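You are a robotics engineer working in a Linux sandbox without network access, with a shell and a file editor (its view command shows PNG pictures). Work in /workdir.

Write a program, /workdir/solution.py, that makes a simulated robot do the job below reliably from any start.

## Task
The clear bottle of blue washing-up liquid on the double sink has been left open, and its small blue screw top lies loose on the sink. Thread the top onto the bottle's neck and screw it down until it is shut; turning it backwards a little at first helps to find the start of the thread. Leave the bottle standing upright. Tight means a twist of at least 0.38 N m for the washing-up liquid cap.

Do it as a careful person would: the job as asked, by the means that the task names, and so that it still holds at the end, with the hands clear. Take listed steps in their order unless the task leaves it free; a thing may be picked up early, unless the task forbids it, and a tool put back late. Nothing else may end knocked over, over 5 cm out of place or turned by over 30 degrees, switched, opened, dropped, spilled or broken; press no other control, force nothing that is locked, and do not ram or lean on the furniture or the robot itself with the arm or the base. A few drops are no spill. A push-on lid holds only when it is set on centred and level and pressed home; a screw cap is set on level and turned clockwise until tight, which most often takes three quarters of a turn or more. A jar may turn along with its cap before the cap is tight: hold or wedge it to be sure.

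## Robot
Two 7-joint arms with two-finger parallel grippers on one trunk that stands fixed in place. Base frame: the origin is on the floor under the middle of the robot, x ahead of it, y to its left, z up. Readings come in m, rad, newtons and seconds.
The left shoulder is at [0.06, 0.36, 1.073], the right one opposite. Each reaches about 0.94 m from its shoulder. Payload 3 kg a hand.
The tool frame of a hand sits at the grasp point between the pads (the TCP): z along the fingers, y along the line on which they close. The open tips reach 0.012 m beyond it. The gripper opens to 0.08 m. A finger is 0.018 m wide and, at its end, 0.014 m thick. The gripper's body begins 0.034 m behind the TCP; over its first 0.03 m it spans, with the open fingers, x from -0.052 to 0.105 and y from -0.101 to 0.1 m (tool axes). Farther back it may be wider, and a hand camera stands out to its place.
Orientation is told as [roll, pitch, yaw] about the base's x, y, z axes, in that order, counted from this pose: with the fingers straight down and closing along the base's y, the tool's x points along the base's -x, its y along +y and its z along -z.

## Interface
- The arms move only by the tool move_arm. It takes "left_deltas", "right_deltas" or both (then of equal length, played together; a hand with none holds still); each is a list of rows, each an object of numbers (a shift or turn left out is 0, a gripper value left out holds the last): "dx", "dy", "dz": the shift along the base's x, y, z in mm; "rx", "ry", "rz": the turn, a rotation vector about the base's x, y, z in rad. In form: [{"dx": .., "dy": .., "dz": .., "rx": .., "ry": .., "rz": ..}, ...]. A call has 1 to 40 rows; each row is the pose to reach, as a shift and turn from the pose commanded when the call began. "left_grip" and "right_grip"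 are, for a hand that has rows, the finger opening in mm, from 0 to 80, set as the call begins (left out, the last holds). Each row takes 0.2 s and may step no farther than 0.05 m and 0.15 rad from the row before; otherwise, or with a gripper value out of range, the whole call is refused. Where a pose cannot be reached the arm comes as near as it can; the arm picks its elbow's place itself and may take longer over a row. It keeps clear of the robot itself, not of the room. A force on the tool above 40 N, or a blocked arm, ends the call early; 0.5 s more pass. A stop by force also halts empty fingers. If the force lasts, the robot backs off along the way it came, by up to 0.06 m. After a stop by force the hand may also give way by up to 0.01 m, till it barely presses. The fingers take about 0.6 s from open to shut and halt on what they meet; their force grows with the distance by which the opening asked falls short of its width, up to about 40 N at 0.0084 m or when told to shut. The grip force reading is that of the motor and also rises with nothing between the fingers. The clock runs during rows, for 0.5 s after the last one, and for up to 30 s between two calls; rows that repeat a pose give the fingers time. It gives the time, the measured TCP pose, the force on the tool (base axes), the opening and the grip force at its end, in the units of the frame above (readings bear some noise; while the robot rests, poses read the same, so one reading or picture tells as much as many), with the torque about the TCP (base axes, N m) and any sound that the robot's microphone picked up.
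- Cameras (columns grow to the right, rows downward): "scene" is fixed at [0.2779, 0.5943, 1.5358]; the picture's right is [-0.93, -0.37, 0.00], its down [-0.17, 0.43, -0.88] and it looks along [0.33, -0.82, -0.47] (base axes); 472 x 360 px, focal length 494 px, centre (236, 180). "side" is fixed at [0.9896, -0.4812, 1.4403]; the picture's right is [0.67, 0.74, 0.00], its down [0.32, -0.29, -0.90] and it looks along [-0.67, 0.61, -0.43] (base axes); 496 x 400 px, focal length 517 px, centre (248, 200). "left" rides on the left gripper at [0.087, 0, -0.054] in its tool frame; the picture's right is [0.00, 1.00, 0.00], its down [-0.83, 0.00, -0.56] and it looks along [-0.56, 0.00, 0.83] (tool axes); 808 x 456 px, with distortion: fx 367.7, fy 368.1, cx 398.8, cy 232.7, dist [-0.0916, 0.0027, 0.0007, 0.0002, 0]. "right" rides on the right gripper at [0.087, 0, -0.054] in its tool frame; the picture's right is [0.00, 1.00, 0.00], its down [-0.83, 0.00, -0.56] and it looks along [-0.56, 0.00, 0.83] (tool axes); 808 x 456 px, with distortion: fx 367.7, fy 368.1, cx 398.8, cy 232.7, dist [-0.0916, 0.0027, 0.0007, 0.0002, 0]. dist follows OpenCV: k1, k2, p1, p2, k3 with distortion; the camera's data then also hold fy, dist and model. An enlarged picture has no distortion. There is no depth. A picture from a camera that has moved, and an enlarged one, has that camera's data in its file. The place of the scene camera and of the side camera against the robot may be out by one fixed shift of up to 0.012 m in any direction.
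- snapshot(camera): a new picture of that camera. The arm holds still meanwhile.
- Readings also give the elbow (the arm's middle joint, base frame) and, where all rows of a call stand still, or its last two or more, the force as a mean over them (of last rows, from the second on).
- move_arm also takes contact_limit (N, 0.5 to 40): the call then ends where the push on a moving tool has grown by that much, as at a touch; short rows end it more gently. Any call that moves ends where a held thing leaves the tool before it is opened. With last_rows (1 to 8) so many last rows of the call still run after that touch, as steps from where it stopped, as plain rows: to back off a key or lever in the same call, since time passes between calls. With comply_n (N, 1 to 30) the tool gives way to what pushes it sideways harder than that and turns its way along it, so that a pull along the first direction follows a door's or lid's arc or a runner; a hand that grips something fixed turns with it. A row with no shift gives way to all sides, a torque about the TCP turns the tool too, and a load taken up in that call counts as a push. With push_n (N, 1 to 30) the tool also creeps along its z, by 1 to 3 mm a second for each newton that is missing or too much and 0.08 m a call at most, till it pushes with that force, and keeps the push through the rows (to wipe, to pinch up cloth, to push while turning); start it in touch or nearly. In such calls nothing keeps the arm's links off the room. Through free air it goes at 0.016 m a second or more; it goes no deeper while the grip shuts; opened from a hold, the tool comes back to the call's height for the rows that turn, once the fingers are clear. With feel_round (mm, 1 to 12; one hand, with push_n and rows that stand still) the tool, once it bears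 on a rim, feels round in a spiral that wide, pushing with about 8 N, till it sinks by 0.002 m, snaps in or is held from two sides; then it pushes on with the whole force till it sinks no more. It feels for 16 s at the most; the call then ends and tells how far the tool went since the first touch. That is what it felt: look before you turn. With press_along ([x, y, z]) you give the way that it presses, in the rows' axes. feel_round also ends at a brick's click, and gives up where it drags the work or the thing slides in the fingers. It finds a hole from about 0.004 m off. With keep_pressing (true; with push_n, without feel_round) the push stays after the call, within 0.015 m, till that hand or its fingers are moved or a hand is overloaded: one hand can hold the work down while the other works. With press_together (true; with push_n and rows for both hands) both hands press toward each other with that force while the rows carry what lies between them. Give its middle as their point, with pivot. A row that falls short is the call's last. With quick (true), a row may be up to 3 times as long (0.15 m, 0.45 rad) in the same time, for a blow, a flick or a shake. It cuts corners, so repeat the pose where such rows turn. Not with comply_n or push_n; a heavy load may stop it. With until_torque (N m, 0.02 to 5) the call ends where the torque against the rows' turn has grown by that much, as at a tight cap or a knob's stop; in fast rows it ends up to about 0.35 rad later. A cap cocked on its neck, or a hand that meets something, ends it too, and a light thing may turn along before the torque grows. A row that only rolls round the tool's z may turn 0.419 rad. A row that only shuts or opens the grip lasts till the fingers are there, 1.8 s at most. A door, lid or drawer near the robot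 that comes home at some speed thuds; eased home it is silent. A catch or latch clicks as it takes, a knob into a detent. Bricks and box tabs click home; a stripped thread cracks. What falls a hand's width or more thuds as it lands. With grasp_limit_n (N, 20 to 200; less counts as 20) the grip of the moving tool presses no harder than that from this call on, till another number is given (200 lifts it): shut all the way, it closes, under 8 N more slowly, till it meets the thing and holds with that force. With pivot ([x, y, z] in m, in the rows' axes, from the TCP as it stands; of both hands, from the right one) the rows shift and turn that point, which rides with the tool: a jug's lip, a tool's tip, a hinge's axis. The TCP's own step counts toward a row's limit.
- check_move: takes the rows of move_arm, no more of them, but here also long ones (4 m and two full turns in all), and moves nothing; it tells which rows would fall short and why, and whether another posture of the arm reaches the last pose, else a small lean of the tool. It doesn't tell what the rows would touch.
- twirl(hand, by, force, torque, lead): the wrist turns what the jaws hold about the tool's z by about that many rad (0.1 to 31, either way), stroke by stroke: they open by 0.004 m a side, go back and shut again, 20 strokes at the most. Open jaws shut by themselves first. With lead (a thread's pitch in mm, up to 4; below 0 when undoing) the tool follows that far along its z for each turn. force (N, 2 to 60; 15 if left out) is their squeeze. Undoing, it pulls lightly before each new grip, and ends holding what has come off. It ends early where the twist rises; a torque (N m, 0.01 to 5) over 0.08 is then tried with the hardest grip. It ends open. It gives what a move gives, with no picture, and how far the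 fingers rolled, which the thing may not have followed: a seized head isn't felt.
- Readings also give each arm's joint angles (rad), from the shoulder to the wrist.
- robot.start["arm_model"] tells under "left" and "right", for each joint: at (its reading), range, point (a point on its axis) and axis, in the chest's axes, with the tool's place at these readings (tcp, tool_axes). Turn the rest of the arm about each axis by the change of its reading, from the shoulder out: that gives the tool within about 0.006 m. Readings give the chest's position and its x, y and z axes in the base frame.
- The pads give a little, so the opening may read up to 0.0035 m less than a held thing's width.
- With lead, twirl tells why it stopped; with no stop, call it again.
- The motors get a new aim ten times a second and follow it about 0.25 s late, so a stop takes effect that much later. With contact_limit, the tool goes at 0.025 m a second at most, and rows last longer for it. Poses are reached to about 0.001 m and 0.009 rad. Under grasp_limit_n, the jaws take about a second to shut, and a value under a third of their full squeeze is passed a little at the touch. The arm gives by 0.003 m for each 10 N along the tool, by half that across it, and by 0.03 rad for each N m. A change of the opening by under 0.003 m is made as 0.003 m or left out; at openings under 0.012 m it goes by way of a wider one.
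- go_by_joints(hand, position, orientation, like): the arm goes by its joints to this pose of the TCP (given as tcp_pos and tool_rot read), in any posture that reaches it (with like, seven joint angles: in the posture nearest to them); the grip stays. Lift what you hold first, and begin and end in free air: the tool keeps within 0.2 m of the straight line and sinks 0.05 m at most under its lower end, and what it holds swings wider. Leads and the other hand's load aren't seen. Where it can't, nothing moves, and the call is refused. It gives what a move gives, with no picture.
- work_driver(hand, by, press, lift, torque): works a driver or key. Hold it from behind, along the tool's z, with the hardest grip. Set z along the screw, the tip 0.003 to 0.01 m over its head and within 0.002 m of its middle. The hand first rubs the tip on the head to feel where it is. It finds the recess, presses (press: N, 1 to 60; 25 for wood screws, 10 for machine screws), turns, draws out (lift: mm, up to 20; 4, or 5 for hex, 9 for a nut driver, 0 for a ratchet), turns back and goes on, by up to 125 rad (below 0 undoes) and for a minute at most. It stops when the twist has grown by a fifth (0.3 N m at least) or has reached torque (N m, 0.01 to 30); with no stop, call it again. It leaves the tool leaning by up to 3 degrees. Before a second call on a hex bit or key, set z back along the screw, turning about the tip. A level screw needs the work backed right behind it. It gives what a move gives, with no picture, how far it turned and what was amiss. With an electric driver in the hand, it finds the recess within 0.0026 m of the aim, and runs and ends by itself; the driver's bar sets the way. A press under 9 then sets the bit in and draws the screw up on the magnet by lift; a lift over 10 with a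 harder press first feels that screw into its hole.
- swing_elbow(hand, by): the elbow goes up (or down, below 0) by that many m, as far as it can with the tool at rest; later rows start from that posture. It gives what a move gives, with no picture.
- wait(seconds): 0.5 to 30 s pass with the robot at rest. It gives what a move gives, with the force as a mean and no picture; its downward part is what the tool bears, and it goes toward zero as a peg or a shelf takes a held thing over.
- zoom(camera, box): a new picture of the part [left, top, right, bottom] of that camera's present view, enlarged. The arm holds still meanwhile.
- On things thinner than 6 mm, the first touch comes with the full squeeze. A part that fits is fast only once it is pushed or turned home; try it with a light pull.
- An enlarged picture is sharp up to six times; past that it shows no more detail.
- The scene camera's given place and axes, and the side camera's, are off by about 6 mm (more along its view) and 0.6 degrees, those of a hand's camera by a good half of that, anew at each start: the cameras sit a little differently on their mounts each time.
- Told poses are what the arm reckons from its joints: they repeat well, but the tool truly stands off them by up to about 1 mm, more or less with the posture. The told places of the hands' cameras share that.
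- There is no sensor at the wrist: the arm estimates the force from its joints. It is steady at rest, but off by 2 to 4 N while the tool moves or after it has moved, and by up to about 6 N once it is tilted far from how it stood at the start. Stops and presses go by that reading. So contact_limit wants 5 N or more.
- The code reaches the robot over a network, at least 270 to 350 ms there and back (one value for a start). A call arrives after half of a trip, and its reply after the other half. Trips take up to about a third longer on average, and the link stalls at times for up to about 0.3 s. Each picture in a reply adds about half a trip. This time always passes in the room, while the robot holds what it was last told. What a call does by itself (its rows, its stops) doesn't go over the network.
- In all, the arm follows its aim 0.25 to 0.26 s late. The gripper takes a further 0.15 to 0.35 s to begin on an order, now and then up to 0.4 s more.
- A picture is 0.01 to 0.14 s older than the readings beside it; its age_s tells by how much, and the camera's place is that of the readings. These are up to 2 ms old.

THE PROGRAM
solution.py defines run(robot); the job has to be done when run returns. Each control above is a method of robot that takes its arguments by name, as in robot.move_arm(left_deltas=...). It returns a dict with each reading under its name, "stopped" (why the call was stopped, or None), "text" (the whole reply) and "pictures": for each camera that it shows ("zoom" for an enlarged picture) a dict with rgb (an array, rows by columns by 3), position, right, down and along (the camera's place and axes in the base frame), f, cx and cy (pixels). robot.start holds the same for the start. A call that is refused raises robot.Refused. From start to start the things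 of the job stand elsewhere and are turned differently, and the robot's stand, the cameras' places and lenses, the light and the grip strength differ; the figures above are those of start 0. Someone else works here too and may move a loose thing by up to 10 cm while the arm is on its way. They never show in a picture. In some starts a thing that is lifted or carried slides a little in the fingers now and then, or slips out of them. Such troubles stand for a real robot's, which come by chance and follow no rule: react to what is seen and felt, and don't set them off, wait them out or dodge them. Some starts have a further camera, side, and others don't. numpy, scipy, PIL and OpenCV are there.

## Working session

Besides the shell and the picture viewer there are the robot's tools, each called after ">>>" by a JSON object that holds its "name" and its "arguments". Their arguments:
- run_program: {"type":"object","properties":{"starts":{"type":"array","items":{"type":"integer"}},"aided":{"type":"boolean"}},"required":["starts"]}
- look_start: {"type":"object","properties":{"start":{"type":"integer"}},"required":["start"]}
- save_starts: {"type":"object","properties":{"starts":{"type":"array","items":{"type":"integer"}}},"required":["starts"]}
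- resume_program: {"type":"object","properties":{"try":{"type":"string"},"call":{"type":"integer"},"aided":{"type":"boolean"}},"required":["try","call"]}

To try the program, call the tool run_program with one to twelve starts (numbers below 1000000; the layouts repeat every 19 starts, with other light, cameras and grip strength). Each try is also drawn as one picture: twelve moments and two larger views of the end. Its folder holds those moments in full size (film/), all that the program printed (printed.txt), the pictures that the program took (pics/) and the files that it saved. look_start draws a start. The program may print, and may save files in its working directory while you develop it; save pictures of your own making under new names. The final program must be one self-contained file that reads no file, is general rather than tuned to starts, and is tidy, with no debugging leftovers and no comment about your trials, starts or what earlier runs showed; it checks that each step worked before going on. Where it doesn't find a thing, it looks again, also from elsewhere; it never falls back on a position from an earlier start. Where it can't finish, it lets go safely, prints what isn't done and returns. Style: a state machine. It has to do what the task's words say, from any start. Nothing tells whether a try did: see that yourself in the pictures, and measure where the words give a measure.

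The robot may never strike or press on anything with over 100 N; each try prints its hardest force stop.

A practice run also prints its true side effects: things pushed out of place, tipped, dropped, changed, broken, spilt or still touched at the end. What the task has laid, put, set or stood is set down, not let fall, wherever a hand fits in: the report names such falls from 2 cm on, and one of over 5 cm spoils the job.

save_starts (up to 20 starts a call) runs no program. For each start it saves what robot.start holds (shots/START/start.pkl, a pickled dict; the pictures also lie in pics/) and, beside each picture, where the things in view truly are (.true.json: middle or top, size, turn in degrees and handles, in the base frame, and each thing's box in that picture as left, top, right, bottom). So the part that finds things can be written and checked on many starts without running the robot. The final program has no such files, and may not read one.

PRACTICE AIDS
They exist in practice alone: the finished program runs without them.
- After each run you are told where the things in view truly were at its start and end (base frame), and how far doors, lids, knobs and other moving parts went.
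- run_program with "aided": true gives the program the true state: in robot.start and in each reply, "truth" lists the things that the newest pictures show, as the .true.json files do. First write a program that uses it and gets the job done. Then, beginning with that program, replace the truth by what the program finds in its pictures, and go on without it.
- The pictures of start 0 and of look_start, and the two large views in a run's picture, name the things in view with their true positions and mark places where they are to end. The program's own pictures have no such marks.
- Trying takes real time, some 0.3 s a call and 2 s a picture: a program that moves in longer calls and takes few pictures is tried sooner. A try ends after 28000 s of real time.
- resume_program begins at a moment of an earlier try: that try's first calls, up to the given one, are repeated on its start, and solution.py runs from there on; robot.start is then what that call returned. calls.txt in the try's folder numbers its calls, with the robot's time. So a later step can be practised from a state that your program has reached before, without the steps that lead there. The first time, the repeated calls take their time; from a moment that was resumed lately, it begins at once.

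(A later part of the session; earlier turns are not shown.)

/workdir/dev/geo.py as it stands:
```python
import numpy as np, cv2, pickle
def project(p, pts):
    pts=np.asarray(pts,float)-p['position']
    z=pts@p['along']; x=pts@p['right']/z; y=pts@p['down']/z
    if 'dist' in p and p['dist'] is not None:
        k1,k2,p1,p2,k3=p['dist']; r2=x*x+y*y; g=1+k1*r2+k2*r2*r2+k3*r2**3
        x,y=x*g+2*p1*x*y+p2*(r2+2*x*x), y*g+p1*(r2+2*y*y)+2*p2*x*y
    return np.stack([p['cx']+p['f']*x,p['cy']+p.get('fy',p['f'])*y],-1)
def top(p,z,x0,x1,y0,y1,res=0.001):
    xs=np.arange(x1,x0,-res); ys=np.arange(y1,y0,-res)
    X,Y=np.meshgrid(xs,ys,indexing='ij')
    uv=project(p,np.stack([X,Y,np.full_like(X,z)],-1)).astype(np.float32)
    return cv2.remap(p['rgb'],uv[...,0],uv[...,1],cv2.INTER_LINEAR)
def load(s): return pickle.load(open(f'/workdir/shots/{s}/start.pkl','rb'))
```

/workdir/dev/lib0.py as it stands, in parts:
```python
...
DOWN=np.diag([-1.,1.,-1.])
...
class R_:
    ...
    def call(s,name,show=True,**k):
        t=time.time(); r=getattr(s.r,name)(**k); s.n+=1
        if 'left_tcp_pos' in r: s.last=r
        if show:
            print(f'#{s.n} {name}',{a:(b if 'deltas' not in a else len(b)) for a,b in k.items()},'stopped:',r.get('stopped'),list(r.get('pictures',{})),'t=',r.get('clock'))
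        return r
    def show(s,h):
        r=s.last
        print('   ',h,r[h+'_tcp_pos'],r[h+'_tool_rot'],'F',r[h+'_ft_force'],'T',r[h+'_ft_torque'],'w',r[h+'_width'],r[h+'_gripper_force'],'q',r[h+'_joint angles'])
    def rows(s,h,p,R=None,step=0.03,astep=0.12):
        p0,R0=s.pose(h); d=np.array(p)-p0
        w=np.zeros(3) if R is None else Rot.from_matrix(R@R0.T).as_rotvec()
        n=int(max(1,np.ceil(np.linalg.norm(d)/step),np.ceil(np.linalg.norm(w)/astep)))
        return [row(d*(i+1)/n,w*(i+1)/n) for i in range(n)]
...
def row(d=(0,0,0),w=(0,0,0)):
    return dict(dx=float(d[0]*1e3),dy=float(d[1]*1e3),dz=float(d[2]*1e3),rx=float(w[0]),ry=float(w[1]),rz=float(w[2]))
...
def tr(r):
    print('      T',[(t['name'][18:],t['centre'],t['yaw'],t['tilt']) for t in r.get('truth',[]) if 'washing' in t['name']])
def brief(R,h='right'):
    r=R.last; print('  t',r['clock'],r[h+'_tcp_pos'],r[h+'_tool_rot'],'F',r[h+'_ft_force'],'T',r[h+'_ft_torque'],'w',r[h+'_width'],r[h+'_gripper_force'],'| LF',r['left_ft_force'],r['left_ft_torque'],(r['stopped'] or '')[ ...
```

```bash
cd /workdir/dev; cat >> lib0.py <<'EOF'
def extra(r): 
    e=[l for l in r['text'].split('\n') if not any(l.startswith(k) for k in ['left_','right_','chest','clock','right joints','left joints'])]
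    if e: print('    ',e)
EOF
cat > e6.py <<'EOF'
def run(robot):
    R=R_(robot)
    R.call('move_arm',left_deltas=[row()],left_grip=0,grasp_limit_n=200); R.show('left')
    W=np.array([0.610,0.019])
    def go(p,Rm=DOWN,**k):
        return R.call('move_arm',show=False,right_deltas=R.rows('right',p,Rm,k.pop('step',0.03)),**k)
    for d in [(0,2),(3,0),(-2,-3),(0,0)]:
        q=W+np.array(d)*1e-3
        print('=====',d)
        go([*q,1.123]); go([*q,1.123])
        r=go([*q,1.113],contact_limit=6,step=0.002); brief(R)
        r=R.call('move_arm',show=False,right_deltas=[row()]*2,push_n=6,feel_round=5); brief(R); extra(r); tr(r)
        r=go([*r['right_tcp_pos'][:2],1.125],contact_limit=7,step=0.003); brief(R); tr(r)
        if r['stopped']:
            r=R.call('move_arm',show=False,right_deltas=[row([0,0,0.0005*k],[0,0,0.1*k]) for k in range(1,5)],until_torque=0.2); brief(R); tr(r)
            r=go([*r['right_tcp_pos'][:2],1.125],None,contact_limit=7,step=0.003); brief(R); tr(r)
            if r['stopped']: break
EOF
cat lib0.py kin.py e6.py > ../solution.py
```

```text
(no output)
```

>>> {"name": "resume_program", "arguments": {"try": "003_start15", "call": 26, "aided": true}}

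```text
start 15: the program ran to its end; ended at 118 s after 23 calls; force stops 0; side effects: washup liquid is still touched; washup liquid/cap is still touched; picture: runs/007_start15/film.png
truly, at the start (base frame, m): washing-up liquid middle [0.748, 0.02, 0.987], turned 180.0 degrees
truly, at the end (base frame, m): washing-up liquid middle [0.612, 0.019, 0.988], turned 177.0 degrees; washing-up liquid cap middle [0.612, 0.018, 1.117], turned 179.0 degrees; near sink tap knob middle [1.004, 0.19, 1.13], turned to 0.0 degrees (shut 0.0, open 90.0)
truly, parts that move: near sink tap knob turns from 0 (shut) to 90 (open) degrees: 0 at the start, 0 to 0 on the way, 0 at the end
1.1256] [0.0, 0.0, 0.073] F [0.1, -1.1, -1.3] T [0.16, -0.02, -0.05] w 0.0284 40.8 | LF [-0.1, 2.3, -1.4] [-0.15, -0.09, 0.04] 
      T [('', [0.612, 0.019, 0.989], 178.0, 1), ('cap', [0.61, 0.019, 1.118], -177.0, 1)]
===== (-2, -3)
  t 84.5 [0.6086, 0.0164, 1.1178] [0.006, -0.003, 0.0] F [0.2, -1.8, 0.4] T [0.18, 0.02, -0.02] w 0.0284 40.7 | LF [0.1, 2.5, -2.0] [-0.15, -0.07, 0.0] stopped in row 6 (right hand): the force on the tool changed by as much as was asked; the commanded pose now lies on the row's line, as far along as t
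  t 100.2 [0.6121, 0.0183, 1.1042] [0.005, 0.007, 0.0] F [0.3, -0.2, -0.1] T [0.07, 0.09, 0.01] w 0.0284 41.0 | LF [0.9, 2.7, -2.3] [-0.3, 0.02, -0.11] stopped in row 2 (right hand): it sank and bears again, or is held from two sides; the commanded pose is now the measured one
     ['the right tool went since the first touch: [0.0038, 0.0026, -0.0134]', 'stopped in row 2 (right hand): it sank and bears again, or is held from two sides; the commanded pose is now the measured one']
      T [('', [0.612, 0.019, 0.988], 177.0, 0), ('cap', [0.612, 0.018, 1.097], 179.0, 0)]
  t 102.6 [0.6125, 0.0184, 1.1251] [0.005, -0.004, 0.0] F [-0.7, -0.1, -0.5] T [0.01, 0.03, -0.09] w 0.0284 40.7 | LF [1.1, 2.5, -1.9] [-0.26, -0.01, -0.1] 
      T [('', [0.612, 0.019, 0.988], 177.0, 0), ('cap', [0.612, 0.018, 1.117], 179.0, 1)]
===== (0, 0)
  t 107.0 [0.6101, 0.0192, 1.1173] [0.002, -0.002, 0.0] F [0.1, -0.9, 0.0] T [0.13, -0.01, -0.07] w 0.0284 41.0 | LF [0.6, 2.0, -2.0] [-0.26, -0.03, -0.1] stopped in row 6 (right hand): the force on the tool changed by as much as was asked; the commanded pose now lies on the row's line, as far along as t
  t 115.1 [0.6124, 0.0177, 1.1041] [0.009, 0.007, 0.0] F [-1.3, 0.4, -0.7] T [0.11, -0.18, -0.06] w 0.0284 41.3 | LF [0.0, 1.6, -1.2] [-0.12, 0.24, -0.19] stopped in row 2 (right hand): it sank and bears again, or is held from two sides; the commanded pose is now the measured one
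     ['the right tool went since the first touch: [0.0029, -0.0009, -0.0133]', 'stopped in row 2 (right hand): it sank and bears again, or is held from two sides; the commanded pose is now the measured one']
      T [('', [0.612, 0.019, 0.988], 177.0, 0), ('cap', [0.612, 0.018, 1.097], 179.0, 1)]
  t 117.4 [0.6126, 0.018, 1.1247] [0.002, 0.006, 0.0] F [-1.3, -0.4, -2.5] T [0.1, -0.22, -0.1] w 0.0284 40.9 | LF [1.0, 1.6, -0.7] [-0.04, 0.05, -0.17] 
      T [('', [0.612, 0.019, 0.988], 177.0, 0), ('cap', [0.612, 0.018, 1.117], 179.0, 0)]
```

```bash
cd /workdir/runs; cut -c1-330 007_start15/printed.txt; ls 006_start15/pics | grep png; python3 -c "
import cv2,numpy as np,glob
f=sorted(glob.glob('006_start15/pics/*zoom.png'))
ims=[cv2.imread(x)[:,150:660] for x in f]
cv2.imwrite('/tmp/v.png',np.vstack([np.hstack(ims[:2]),np.hstack(ims[2:4])]))"
```

```text
#1 move_arm {'left_deltas': 1, 'left_grip': 0, 'grasp_limit_n': 200} stopped: None [] t= 44.5
    left [0.6108, 0.0234, 0.9933] [-2.328, 1.562, -0.756] F [0.2, 0.4, 3.4] T [-0.52, 0.03, 0.04] w 0.063 39.8 q [0.14, 0.471, 0.126, 2.021, 1.745, 1.377, 0.623]
===== (0, 2)
  t 48.8 [0.6105, 0.0209, 1.1178] [0.002, -0.009, 0.007] F [0.0, -1.1, -0.5] T [0.11, -0.06, 0.01] w 0.0284 40.8 | LF [-0.4, 0.7, -2.2] [-0.49, -0.01, 0.0] stopped in row 5 (right hand): the force on the tool changed by as much as was asked; the commanded pose now lies on the row's line, as far along as t
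  t 58.1 [0.6097, 0.0185, 1.1043] [0.005, -0.007, 0.007] F [-0.1, 0.5, -0.7] T [0.0, -0.04, 0.07] w 0.0284 40.6 | LF [-2.5, 2.6, -0.4] [-0.08, -0.08, 0.11] stopped in row 2 (right hand): it sank and bears again, or is held from two sides; the commanded pose is now the measured one
     ['the right tool went since the first touch: [-0.0009, -0.0026, -0.0134]', 'stopped in row 2 (right hand): it sank and bears again, or is held from two sides; the commanded pose is now the measured one']
      T [('', [0.611, 0.019, 0.988], 177.0, 1), ('cap', [0.61, 0.018, 1.097], -180.0, 1)]
  t 60.3 [0.6098, 0.0184, 1.1251] [0.0, -0.002, 0.0] F [-0.7, -1.4, -0.3] T [0.17, -0.07, -0.03] w 0.0284 41.1 | LF [-1.7, 3.2, -0.7] [-0.01, -0.08, 0.27] 
      T [('', [0.611, 0.019, 0.988], 177.0, 1), ('cap', [0.61, 0.018, 1.117], 180.0, 1)]
===== (3, 0)
  t 64.8 [0.6136, 0.0191, 1.1177] [0.001, -0.004, 0.0] F [-0.8, 0.1, 0.0] T [-0.02, -0.02, -0.04] w 0.0284 40.5 | LF [-1.7, 2.3, -1.1] [-0.05, -0.16, 0.24] stopped in row 5 (right hand): the force on the tool changed by as much as was asked; the commanded pose now lies on the row's line, as far along as t
  t 74.7 [0.61, 0.0196, 1.1042] [0.0, 0.0, 0.0] F [0.0, -1.1, 0.9] T [0.06, 0.0, 0.04] w 0.0284 41.3 | LF [-0.1, 0.9, 1.3] [-0.03, -0.15, -0.1] stopped in row 2 (right hand): it sank and bears again, or is held from two sides; the commanded pose is now the measured one
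     ['the right tool went since the first touch: [-0.0035, 0.0002, -0.0134]', 'stopped in row 2 (right hand): it sank and bears again, or is held from two sides; the commanded pose is now the measured one']
      T [('', [0.611, 0.019, 0.988], 177.0, 1), ('cap', [0.61, 0.019, 1.097], -180.0, 1)]
  t 76.3 [0.6102, 0.0191, 1.1057] [0.0, 0.002, 0.0] F [1.0, -1.7, -1.0] T [0.13, 0.12, -0.03] w 0.0284 40.7 | LF [0.2, 1.9, 0.1] [-0.02, 0.01, -0.19] stopped in row 3 (right hand): the force on the tool changed by as much as was asked; the commanded pose now lies on the row's line, as far along as t
      T [('', [0.611, 0.019, 0.989], 177.0, 1), ('cap', [0.61, 0.019, 1.098], -180.0, 1)]
  t 77.6 [0.6107, 0.0191, 1.1056] [0.0, 0.0, 0.073] F [1.2, -0.7, -2.4] T [0.03, 0.21, -0.07] w 0.0284 41.1 | LF [0.0, 2.7, -0.1] [-0.2, -0.01, -0.07] stopped in row 3 (right hand): the torque grew by the amount asked; the commanded pose is now the measured one
      T [('', [0.612, 0.019, 0.989], 178.0, 1), ('cap', [0.61, 0.019, 1.098], -177.0, 1)]
  t 80.0 [0.6106, 0.0192, 1.1256] [0.0, 0.0, 0.073] F [0.1, -1.1, -1.3] T [0.16, -0.02, -0.05] w 0.0284 40.8 | LF [-0.1, 2.3, -1.4] [-0.15, -0.09, 0.04] 
      T [('', [0.612, 0.019, 0.989], 178.0, 1), ('cap', [0.61, 0.019, 1.118], -177.0, 1)]
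===== (-2, -3)
  t 84.5 [0.6086, 0.0164, 1.1178] [0.006, -0.003, 0.0] F [0.2, -1.8, 0.4] T [0.18, 0.02, -0.02] w 0.0284 40.7 | LF [0.1, 2.5, -2.0] [-0.15, -0.07, 0.0] stopped in row 6 (right hand): the force on the tool changed by as much as was asked; the commanded pose now lies on the row's line, as far along as t
  t 100.2 [0.6121, 0.0183, 1.1042] [0.005, 0.007, 0.0] F [0.3, -0.2, -0.1] T [0.07, 0.09, 0.01] w 0.0284 41.0 | LF [0.9, 2.7, -2.3] [-0.3, 0.02, -0.11] stopped in row 2 (right hand): it sank and bears again, or is held from two sides; the commanded pose is now the measured one
     ['the right tool went since the first touch: [0.0038, 0.0026, -0.0134]', 'stopped in row 2 (right hand): it sank and bears again, or is held from two sides; the commanded pose is now the measured one']
      T [('', [0.612, 0.019, 0.988], 177.0, 0), ('cap', [0.612, 0.018, 1.097], 179.0, 0)]
  t 102.6 [0.6125, 0.0184, 1.1251] [0.005, -0.004, 0.0] F [-0.7, -0.1, -0.5] T [0.01, 0.03, -0.09] w 0.0284 40.7 | LF [1.1, 2.5, -1.9] [-0.26, -0.01, -0.1] 
      T [('', [0.612, 0.019, 0.988], 177.0, 0), ('cap', [0.612, 0.018, 1.117], 179.0, 1)]
===== (0, 0)
  t 107.0 [0.6101, 0.0192, 1.1173] [0.002, -0.002, 0.0] F [0.1, -0.9, 0.0] T [0.13, -0.01, -0.07] w 0.0284 41.0 | LF [0.6, 2.0, -2.0] [-0.26, -0.03, -0.1] stopped in row 6 (right hand): the force on the tool changed by as much as was asked; the commanded pose now lies on the row's line, as far along as t
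  t 115.1 [0.6124, 0.0177, 1.1041] [0.009, 0.007, 0.0] F [-1.3, 0.4, -0.7] T [0.11, -0.18, -0.06] w 0.0284 41.3 | LF [0.0, 1.6, -1.2] [-0.12, 0.24, -0.19] stopped in row 2 (right hand): it sank and bears again, or is held from two sides; the commanded pose is now the measured one
     ['the right tool went since the first touch: [0.0029, -0.0009, -0.0133]', 'stopped in row 2 (right hand): it sank and bears again, or is held from two sides; the commanded pose is now the measured one']
      T [('', [0.612, 0.019, 0.988], 177.0, 0), ('cap', [0.612, 0.018, 1.097], 179.0, 1)]
  t 117.4 [0.6126, 0.018, 1.1247] [0.002, 0.006, 0.0] F [-1.3, -0.4, -2.5] T [0.1, -0.22, -0.1] w 0.0284 40.9 | LF [1.0, 1.6, -0.7] [-0.04, 0.05, -0.17] 
      T [('', [0.612, 0.019, 0.988], 177.0, 0), ('cap', [0.612, 0.018, 1.117], 179.0, 0)]
034_right.png
037_right.png
038_zoom.png
041_zoom.png
043_zoom.png
046_zoom.png
```

View /tmp/v.png

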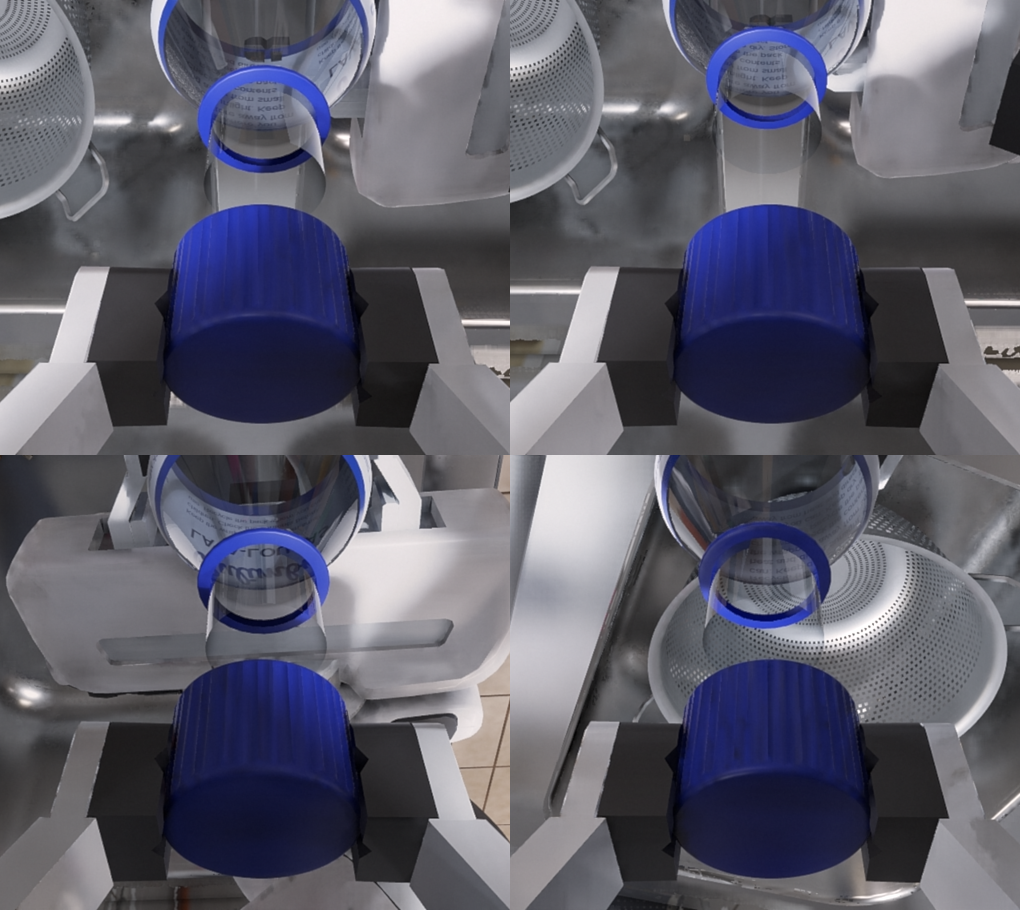

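```bash
cd /workdir/runs/003_start15/pics; cat > /workdir/dev/pic.py <<'EOF'
import json,cv2,numpy as np
def loadpic(f):
    p=json.load(open(f[:-4]+'.json'))
    for k in ['position','right','down','along','dist']:
        if k in p: p[k]=np.array(p[k])
    p['rgb']=cv2.imread(f)[...,::-1].copy(); return p
EOF
python3 -c "
import sys; sys.path.insert(0,'/workdir/dev')
from geo import *; from pic import *
ims=[cv2.imread(f)[:,200:620] for f in ['016_left.png','018_left.png','023_left.png']]
ims2=[cv2.imread(f)[:,200:620] for f in ['004_right.png','006_right.png','009_right.png']]
cv2.imwrite('/tmp/v.png',np.vstack([np.hstack(ims),np.hstack(ims2)]))
for f in ['016_left.png','018_left.png','../../002_start15/pics/012_right.png']:
  p=loadpic(f)
  B=np.array([0.748,0.02]); d=p['position'][:2]-B; d/=np.linalg.norm(d)
  zs=np.arange(0.87,1.07,0.001)
  uv=project(p,np.c_[np.tile(B+0.032*d,(len(zs),1)),zs]).astype(np.float32)
  c=cv2.remap(p['rgb'],uv[None,:,0],uv[None,:,1],cv2.INTER_LINEAR)[0].astype(float)
  b=(c[:,2]-c[:,:2].max(1))/(c[:,2]+10)>0.35
  print(f,np.round(zs[1:][b[1:]!=b[:-1]],3))
"
```

```text
016_left.png [0.893 0.92  0.935 0.946 0.97  0.98  1.    1.003 1.054 1.058]
018_left.png [0.891 0.921 0.925 0.931 0.935 0.942 0.95  0.958 0.96  0.972 0.997 1.003
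 1.05  1.053 1.059 1.061]
../../002_start15/pics/012_right.png []
```

View /tmp/v.png

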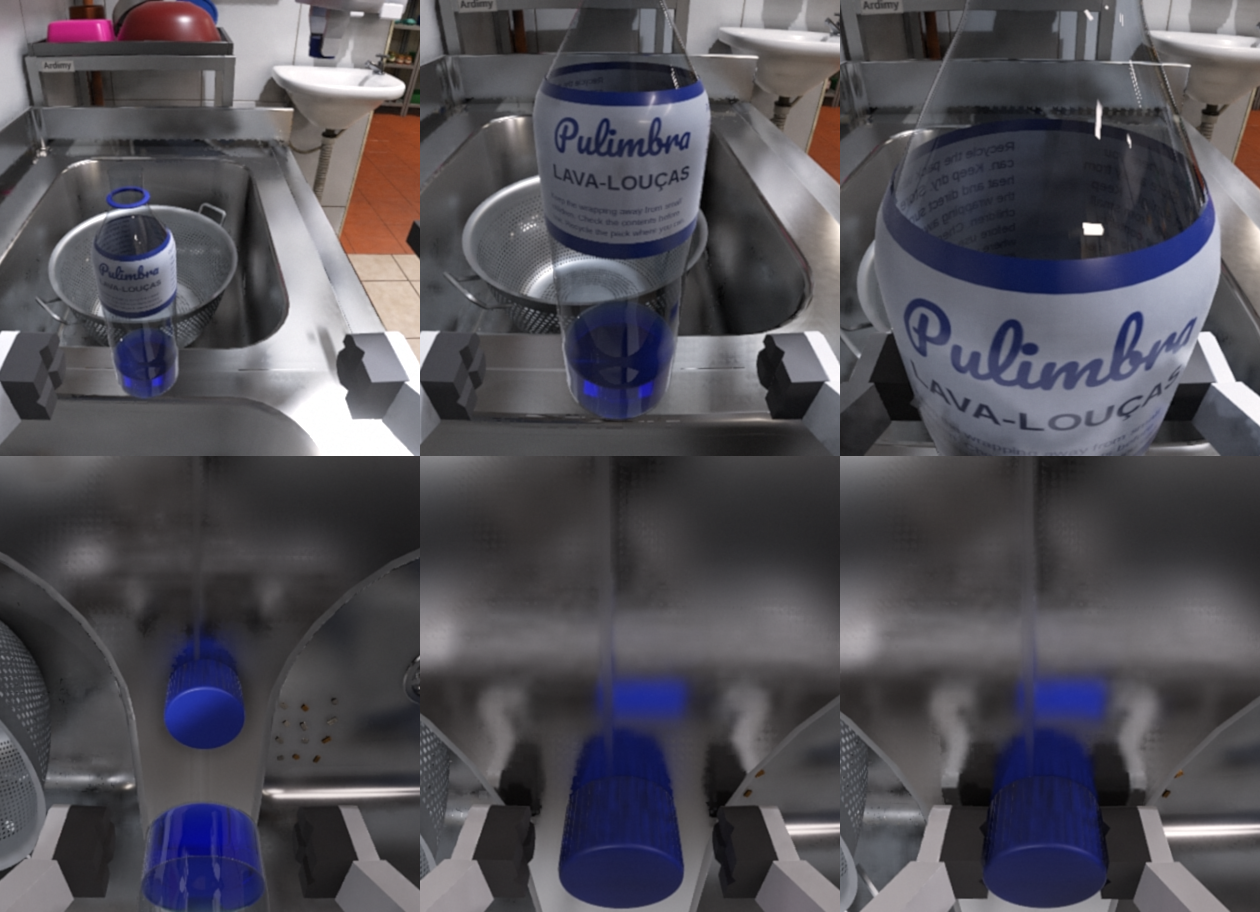

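```bash
cd /workdir/runs; python3 -c "
import sys; sys.path.insert(0,'/workdir/dev')
from geo import *; from pic import *
from scipy.optimize import minimize
np.set_printoptions(precision=4,suppress=True)
th=np.linspace(0,2*np.pi,90,endpoint=False)
def blue(p):
    c=cv2.GaussianBlur(p['rgb'].astype(np.float32),(0,0),0.7); return (c[...,2]-c[...,:2].max(2))/(c[...,2]+10)
def samp(p,b,P):
    uv=project(p,P).astype(np.float32); return cv2.remap(b,uv[...,0],uv[...,1],cv2.INTER_LINEAR)
outs=[]
for f in ['003_start15/pics/016_left.png','003_start15/pics/018_left.png','002_start15/pics/002_right.png','002_start15/pics/005_zoom.png','002_start15/pics/012_right.png']:
    p=loadpic(f); b=blue(p); B=np.array([0.748,0.02])
    # shift so the ring fits
    def ring(x): return -samp(p,b,np.stack([B[0]+x[0]+0.0138*np.cos(th),B[1]+x[1]+0.0138*np.sin(th),1.078+0*th],-1)[None]).mean()
    g=[(ring((a,c)),a,c) for a in np.arange(-0.012,0.012,0.0005) for c in np.arange(-0.012,0.012,0.0005)]
    v,a,c=min(g); 
    if '018' in f: a,c=last
    last=(a,c); print(f,v,a,c); B=B+(a,c)
    d=p['position'][:2]-B; a0=np.arctan2(d[1],d[0]); t=a0+np.linspace(-1.3,1.3,41)
    zs=np.arange(1.11,0.86,-0.0005); rs=np.arange(0.005,0.04,0.0005)
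    M=np.zeros((len(zs),len(rs)))
    for j,r in enumerate(rs):
        P=np.stack(np.broadcast_arrays(B[0]+r*np.cos(t)[None],B[1]+r*np.sin(t)[None],zs[:,None]),-1)
        M[:,j]=np.percentile(samp(p,b,P),20,axis=1)
    outs.append(M)
    for lo,hi in [(1.065,1.09),(1.03,1.06),(0.96,0.99)]:
        m=(zs>lo)&(zs<hi); S=cv2.blur(M,(3,5))[m]; i,j=np.unravel_index(S.argmax(),S.shape); print('   ',zs[m][i].round(4),rs[j].round(4),S.max().round(2))
im=np.clip(np.hstack(outs)*350,0,255).astype(np.uint8); im=cv2.resize(im,None,fx=2,fy=2); im=cv2.cvtColor(im,cv2.COLOR_GRAY2BGR)
for z in np.arange(0.88,1.11,0.02): cv2.putText(im,'%.2f'%z,(0,int((1.11-z)*4000)+4),0,0.4,(0,255,255)); cv2.line(im,(30,int((1.11-z)*4000)),(700,int((1.11-z)*4000)),(0,90,90))
cv2.imwrite('/tmp/v.png',im)
"
```

```text
003_start15/pics/016_left.png -0.5242831 0.002000000000000012 -0.010499999999999999
    1.0785 0.0135 0.5
    1.03 0.0115 0.38
    0.9605 0.005 0.31
003_start15/pics/018_left.png -0.0 0.002000000000000012 -0.010499999999999999
    1.073 0.007 0.04
    1.0415 0.005 0.55
    0.972 0.0075 0.4
002_start15/pics/002_right.png -0.45981517 0.0005000000000000109 0.0035000000000000135
    1.0785 0.0135 0.53
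    1.044 0.0275 0.5
    0.9605 0.0225 0.37
002_start15/pics/005_zoom.png -0.53090906 -0.00049999999999999 0.0035000000000000135
    1.081 0.014 0.58
    1.046 0.028 0.55
    0.9825 0.0065 0.06
002_start15/pics/012_right.png -0.51324564 -0.0034999999999999927 0.0025000000000000126
    1.0785 0.0135 0.52
    1.0435 0.027 0.29
    0.9895 0.005 0.02
```

View /tmp/v.png

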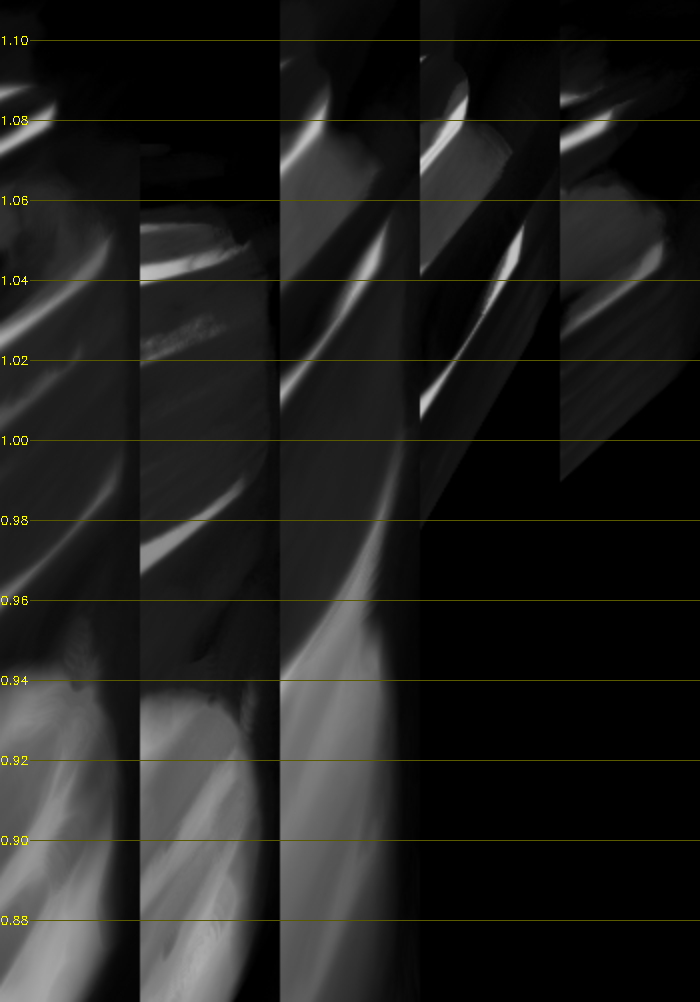

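>>> {"name": "save_starts", "arguments": {"starts": [20,21,22,23,24,25,26,27,28,29,30,31,32,33,34,35,36,37,38,39]}}

```text
shots/20: start.pkl, pics/000_scene.true.json, pics/000_right.true.json, pics/000_left.true.json, pics/000_side.true.json
shots/21: start.pkl, pics/000_scene.true.json, pics/000_right.true.json, pics/000_left.true.json, pics/000_side.true.json
shots/22: start.pkl, pics/000_scene.true.json, pics/000_right.true.json, pics/000_left.true.json, pics/000_side.true.json
shots/23: start.pkl, pics/000_scene.true.json, pics/000_right.true.json, pics/000_left.true.json, pics/000_side.true.json
shots/24: start.pkl, pics/000_scene.true.json, pics/000_right.true.json, pics/000_left.true.json, pics/000_side.true.json
shots/25: start.pkl, pics/000_scene.true.json, pics/000_right.true.json, pics/000_left.true.json, pics/000_side.true.json
shots/26: start.pkl, pics/000_scene.true.json, pics/000_right.true.json, pics/000_left.true.json, pics/000_side.true.json
shots/27: start.pkl, pics/000_scene.true.json, pics/000_right.true.json, pics/000_left.true.json, pics/000_side.true.json
shots/28: start.pkl, pics/000_scene.true.json, pics/000_right.true.json, pics/000_left.true.json, pics/000_side.true.json
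shots/29: start.pkl, pics/000_scene.true.json, pics/000_right.true.json, pics/000_left.true.json, pics/000_side.true.json
shots/30: start.pkl, pics/000_scene.true.json, pics/000_right.true.json, pics/000_left.true.json, pics/000_side.true.json
shots/31: start.pkl, pics/000_scene.true.json, pics/000_right.true.json, pics/000_left.true.json, pics/000_side.true.json
shots/32: start.pkl, pics/000_scene.true.json, pics/000_right.true.json, pics/000_left.true.json, pics/000_side.true.json
shots/33: start.pkl, pics/000_scene.true.json, pics/000_right.true.json, pics/000_left.true.json, pics/000_side.true.json
shots/34: start.pkl, pics/000_scene.true.json, pics/000_right.true.json, pics/000_left.true.json, pics/000_side.true.json
shots/35: start.pkl, pics/000_scene.true.json, pics/000_right.true.json, pics/000_left.true.json, pics/000_side.true.json
shots/36: start.pkl, pics/000_scene.true.json, pics/000_right.true.json, pics/000_left.true.json, pics/000_side.true.json
shots/37: start.pkl, pics/000_scene.true.json, pics/000_right.true.json, pics/000_left.true.json, pics/000_side.true.json
shots/38: start.pkl, pics/000_scene.true.json, pics/000_right.true.json, pics/000_left.true.json, pics/000_side.true.json
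shots/39: start.pkl, pics/000_scene.true.json, pics/000_right.true.json, pics/000_left.true.json
```

```bash
cd /workdir/dev; cat > truthtab.py <<'EOF'
import json,glob
def truths(s):
    t={}
    for f in glob.glob(f'/workdir/shots/{s}/pics/*.true.json'):
        for th in json.load(open(f))['things']: t[th['name']]=th
    return t
EOF
python3 -c "
from geo import *; from truthtab import *
Y0={}
for s in range(40):
    t=truths(s); c=t.get('washing-up liquid cap'); b=t['washing-up liquid']
    if c: Y0[s]=c['centre'][1]
    print(s,s%19,b['centre'][:2],c and c['centre'][:2],list(load(s)['pictures']))
acc=0;n=0
for s,y0 in Y0.items():
    d=load(s)
    for c in ['left','right']:
        im=top(d['pictures'][c],0.875,0.42,1.08,y0-0.68,y0+0.72)[:660,:1400].astype(np.float32)
        g=np.log(cv2.GaussianBlur(im.mean(2),(0,0),1.5)+10); m=np.hypot(cv2.Sobel(g,-1,1,0),cv2.Sobel(g,-1,0,1))
        acc=acc+np.minimum(m,0.4); n+=1
im=cv2.cvtColor(np.clip(acc/n*800,0,255).astype(np.uint8),cv2.COLOR_GRAY2BGR)
for x in np.arange(0.5,1.1,0.1):
    r=int(round((1.08-x)*1000)); cv2.line(im,(0,r),(1400,r),(0,120,120),1); cv2.putText(im,'%.1f'%x,(0,r-2),0,0.5,(0,255,255))
for y in np.arange(-0.6,0.75,0.1):
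    q=int(round((0.72-y)*1000)); cv2.line(im,(q,0),(q,750),(0,120,120),1); cv2.putText(im,'%.1f'%y,(q,12),0,0.5,(0,255,255))
cv2.imwrite('/tmp/top.png',im)
" | tail -22
```

```text
18 18 [0.75, 0.02] [0.65, 0.02] ['scene', 'right', 'left', 'side']
19 0 [0.603, 0.02] None ['scene', 'right', 'left', 'side']
20 1 [0.541, -0.019] None ['scene', 'right', 'left', 'side']
21 2 [0.75, 0.07] None ['scene', 'right', 'left', 'side']
22 3 [0.749, -0.03] None ['scene', 'right', 'left', 'side']
23 4 [0.553, 0.036] [0.65, 0.07] ['scene', 'right', 'left', 'side']
24 5 [0.746, -0.03] [0.65, -0.03] ['scene', 'right', 'left', 'side']
25 6 [0.801, -0.03] None ['scene', 'right', 'left', 'side']
26 7 [0.755, 0.02] None ['scene', 'right', 'left', 'side']
27 8 [0.804, 0.019] None ['scene', 'right', 'left', 'side']
28 9 [0.746, 0.07] None ['scene', 'right', 'left', 'side']
29 10 [0.541, 0.117] None ['scene', 'right', 'left', 'side']
30 11 [0.791, 0.066] None ['scene', 'right', 'left', 'side']
31 12 [0.812, 0.017] None ['scene', 'right', 'left', 'side']
32 13 [0.544, 0.0] [0.65, 0.02] ['scene', 'right', 'left', 'side']
33 14 [0.716, 0.014] None ['scene', 'right', 'left', 'side']
34 15 [0.748, 0.02] None ['scene', 'right', 'left', 'side']
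35 16 [0.75, 0.02] None ['scene', 'right', 'left', 'side']
36 17 [0.748, 0.02] None ['scene', 'right', 'left', 'side']
37 18 [0.75, 0.02] None ['scene', 'right', 'left', 'side']
38 0 [0.603, 0.02] None ['scene', 'right', 'left', 'side']
39 1 [0.541, -0.019] [0.65, -0.03] ['scene', 'right', 'left']
```

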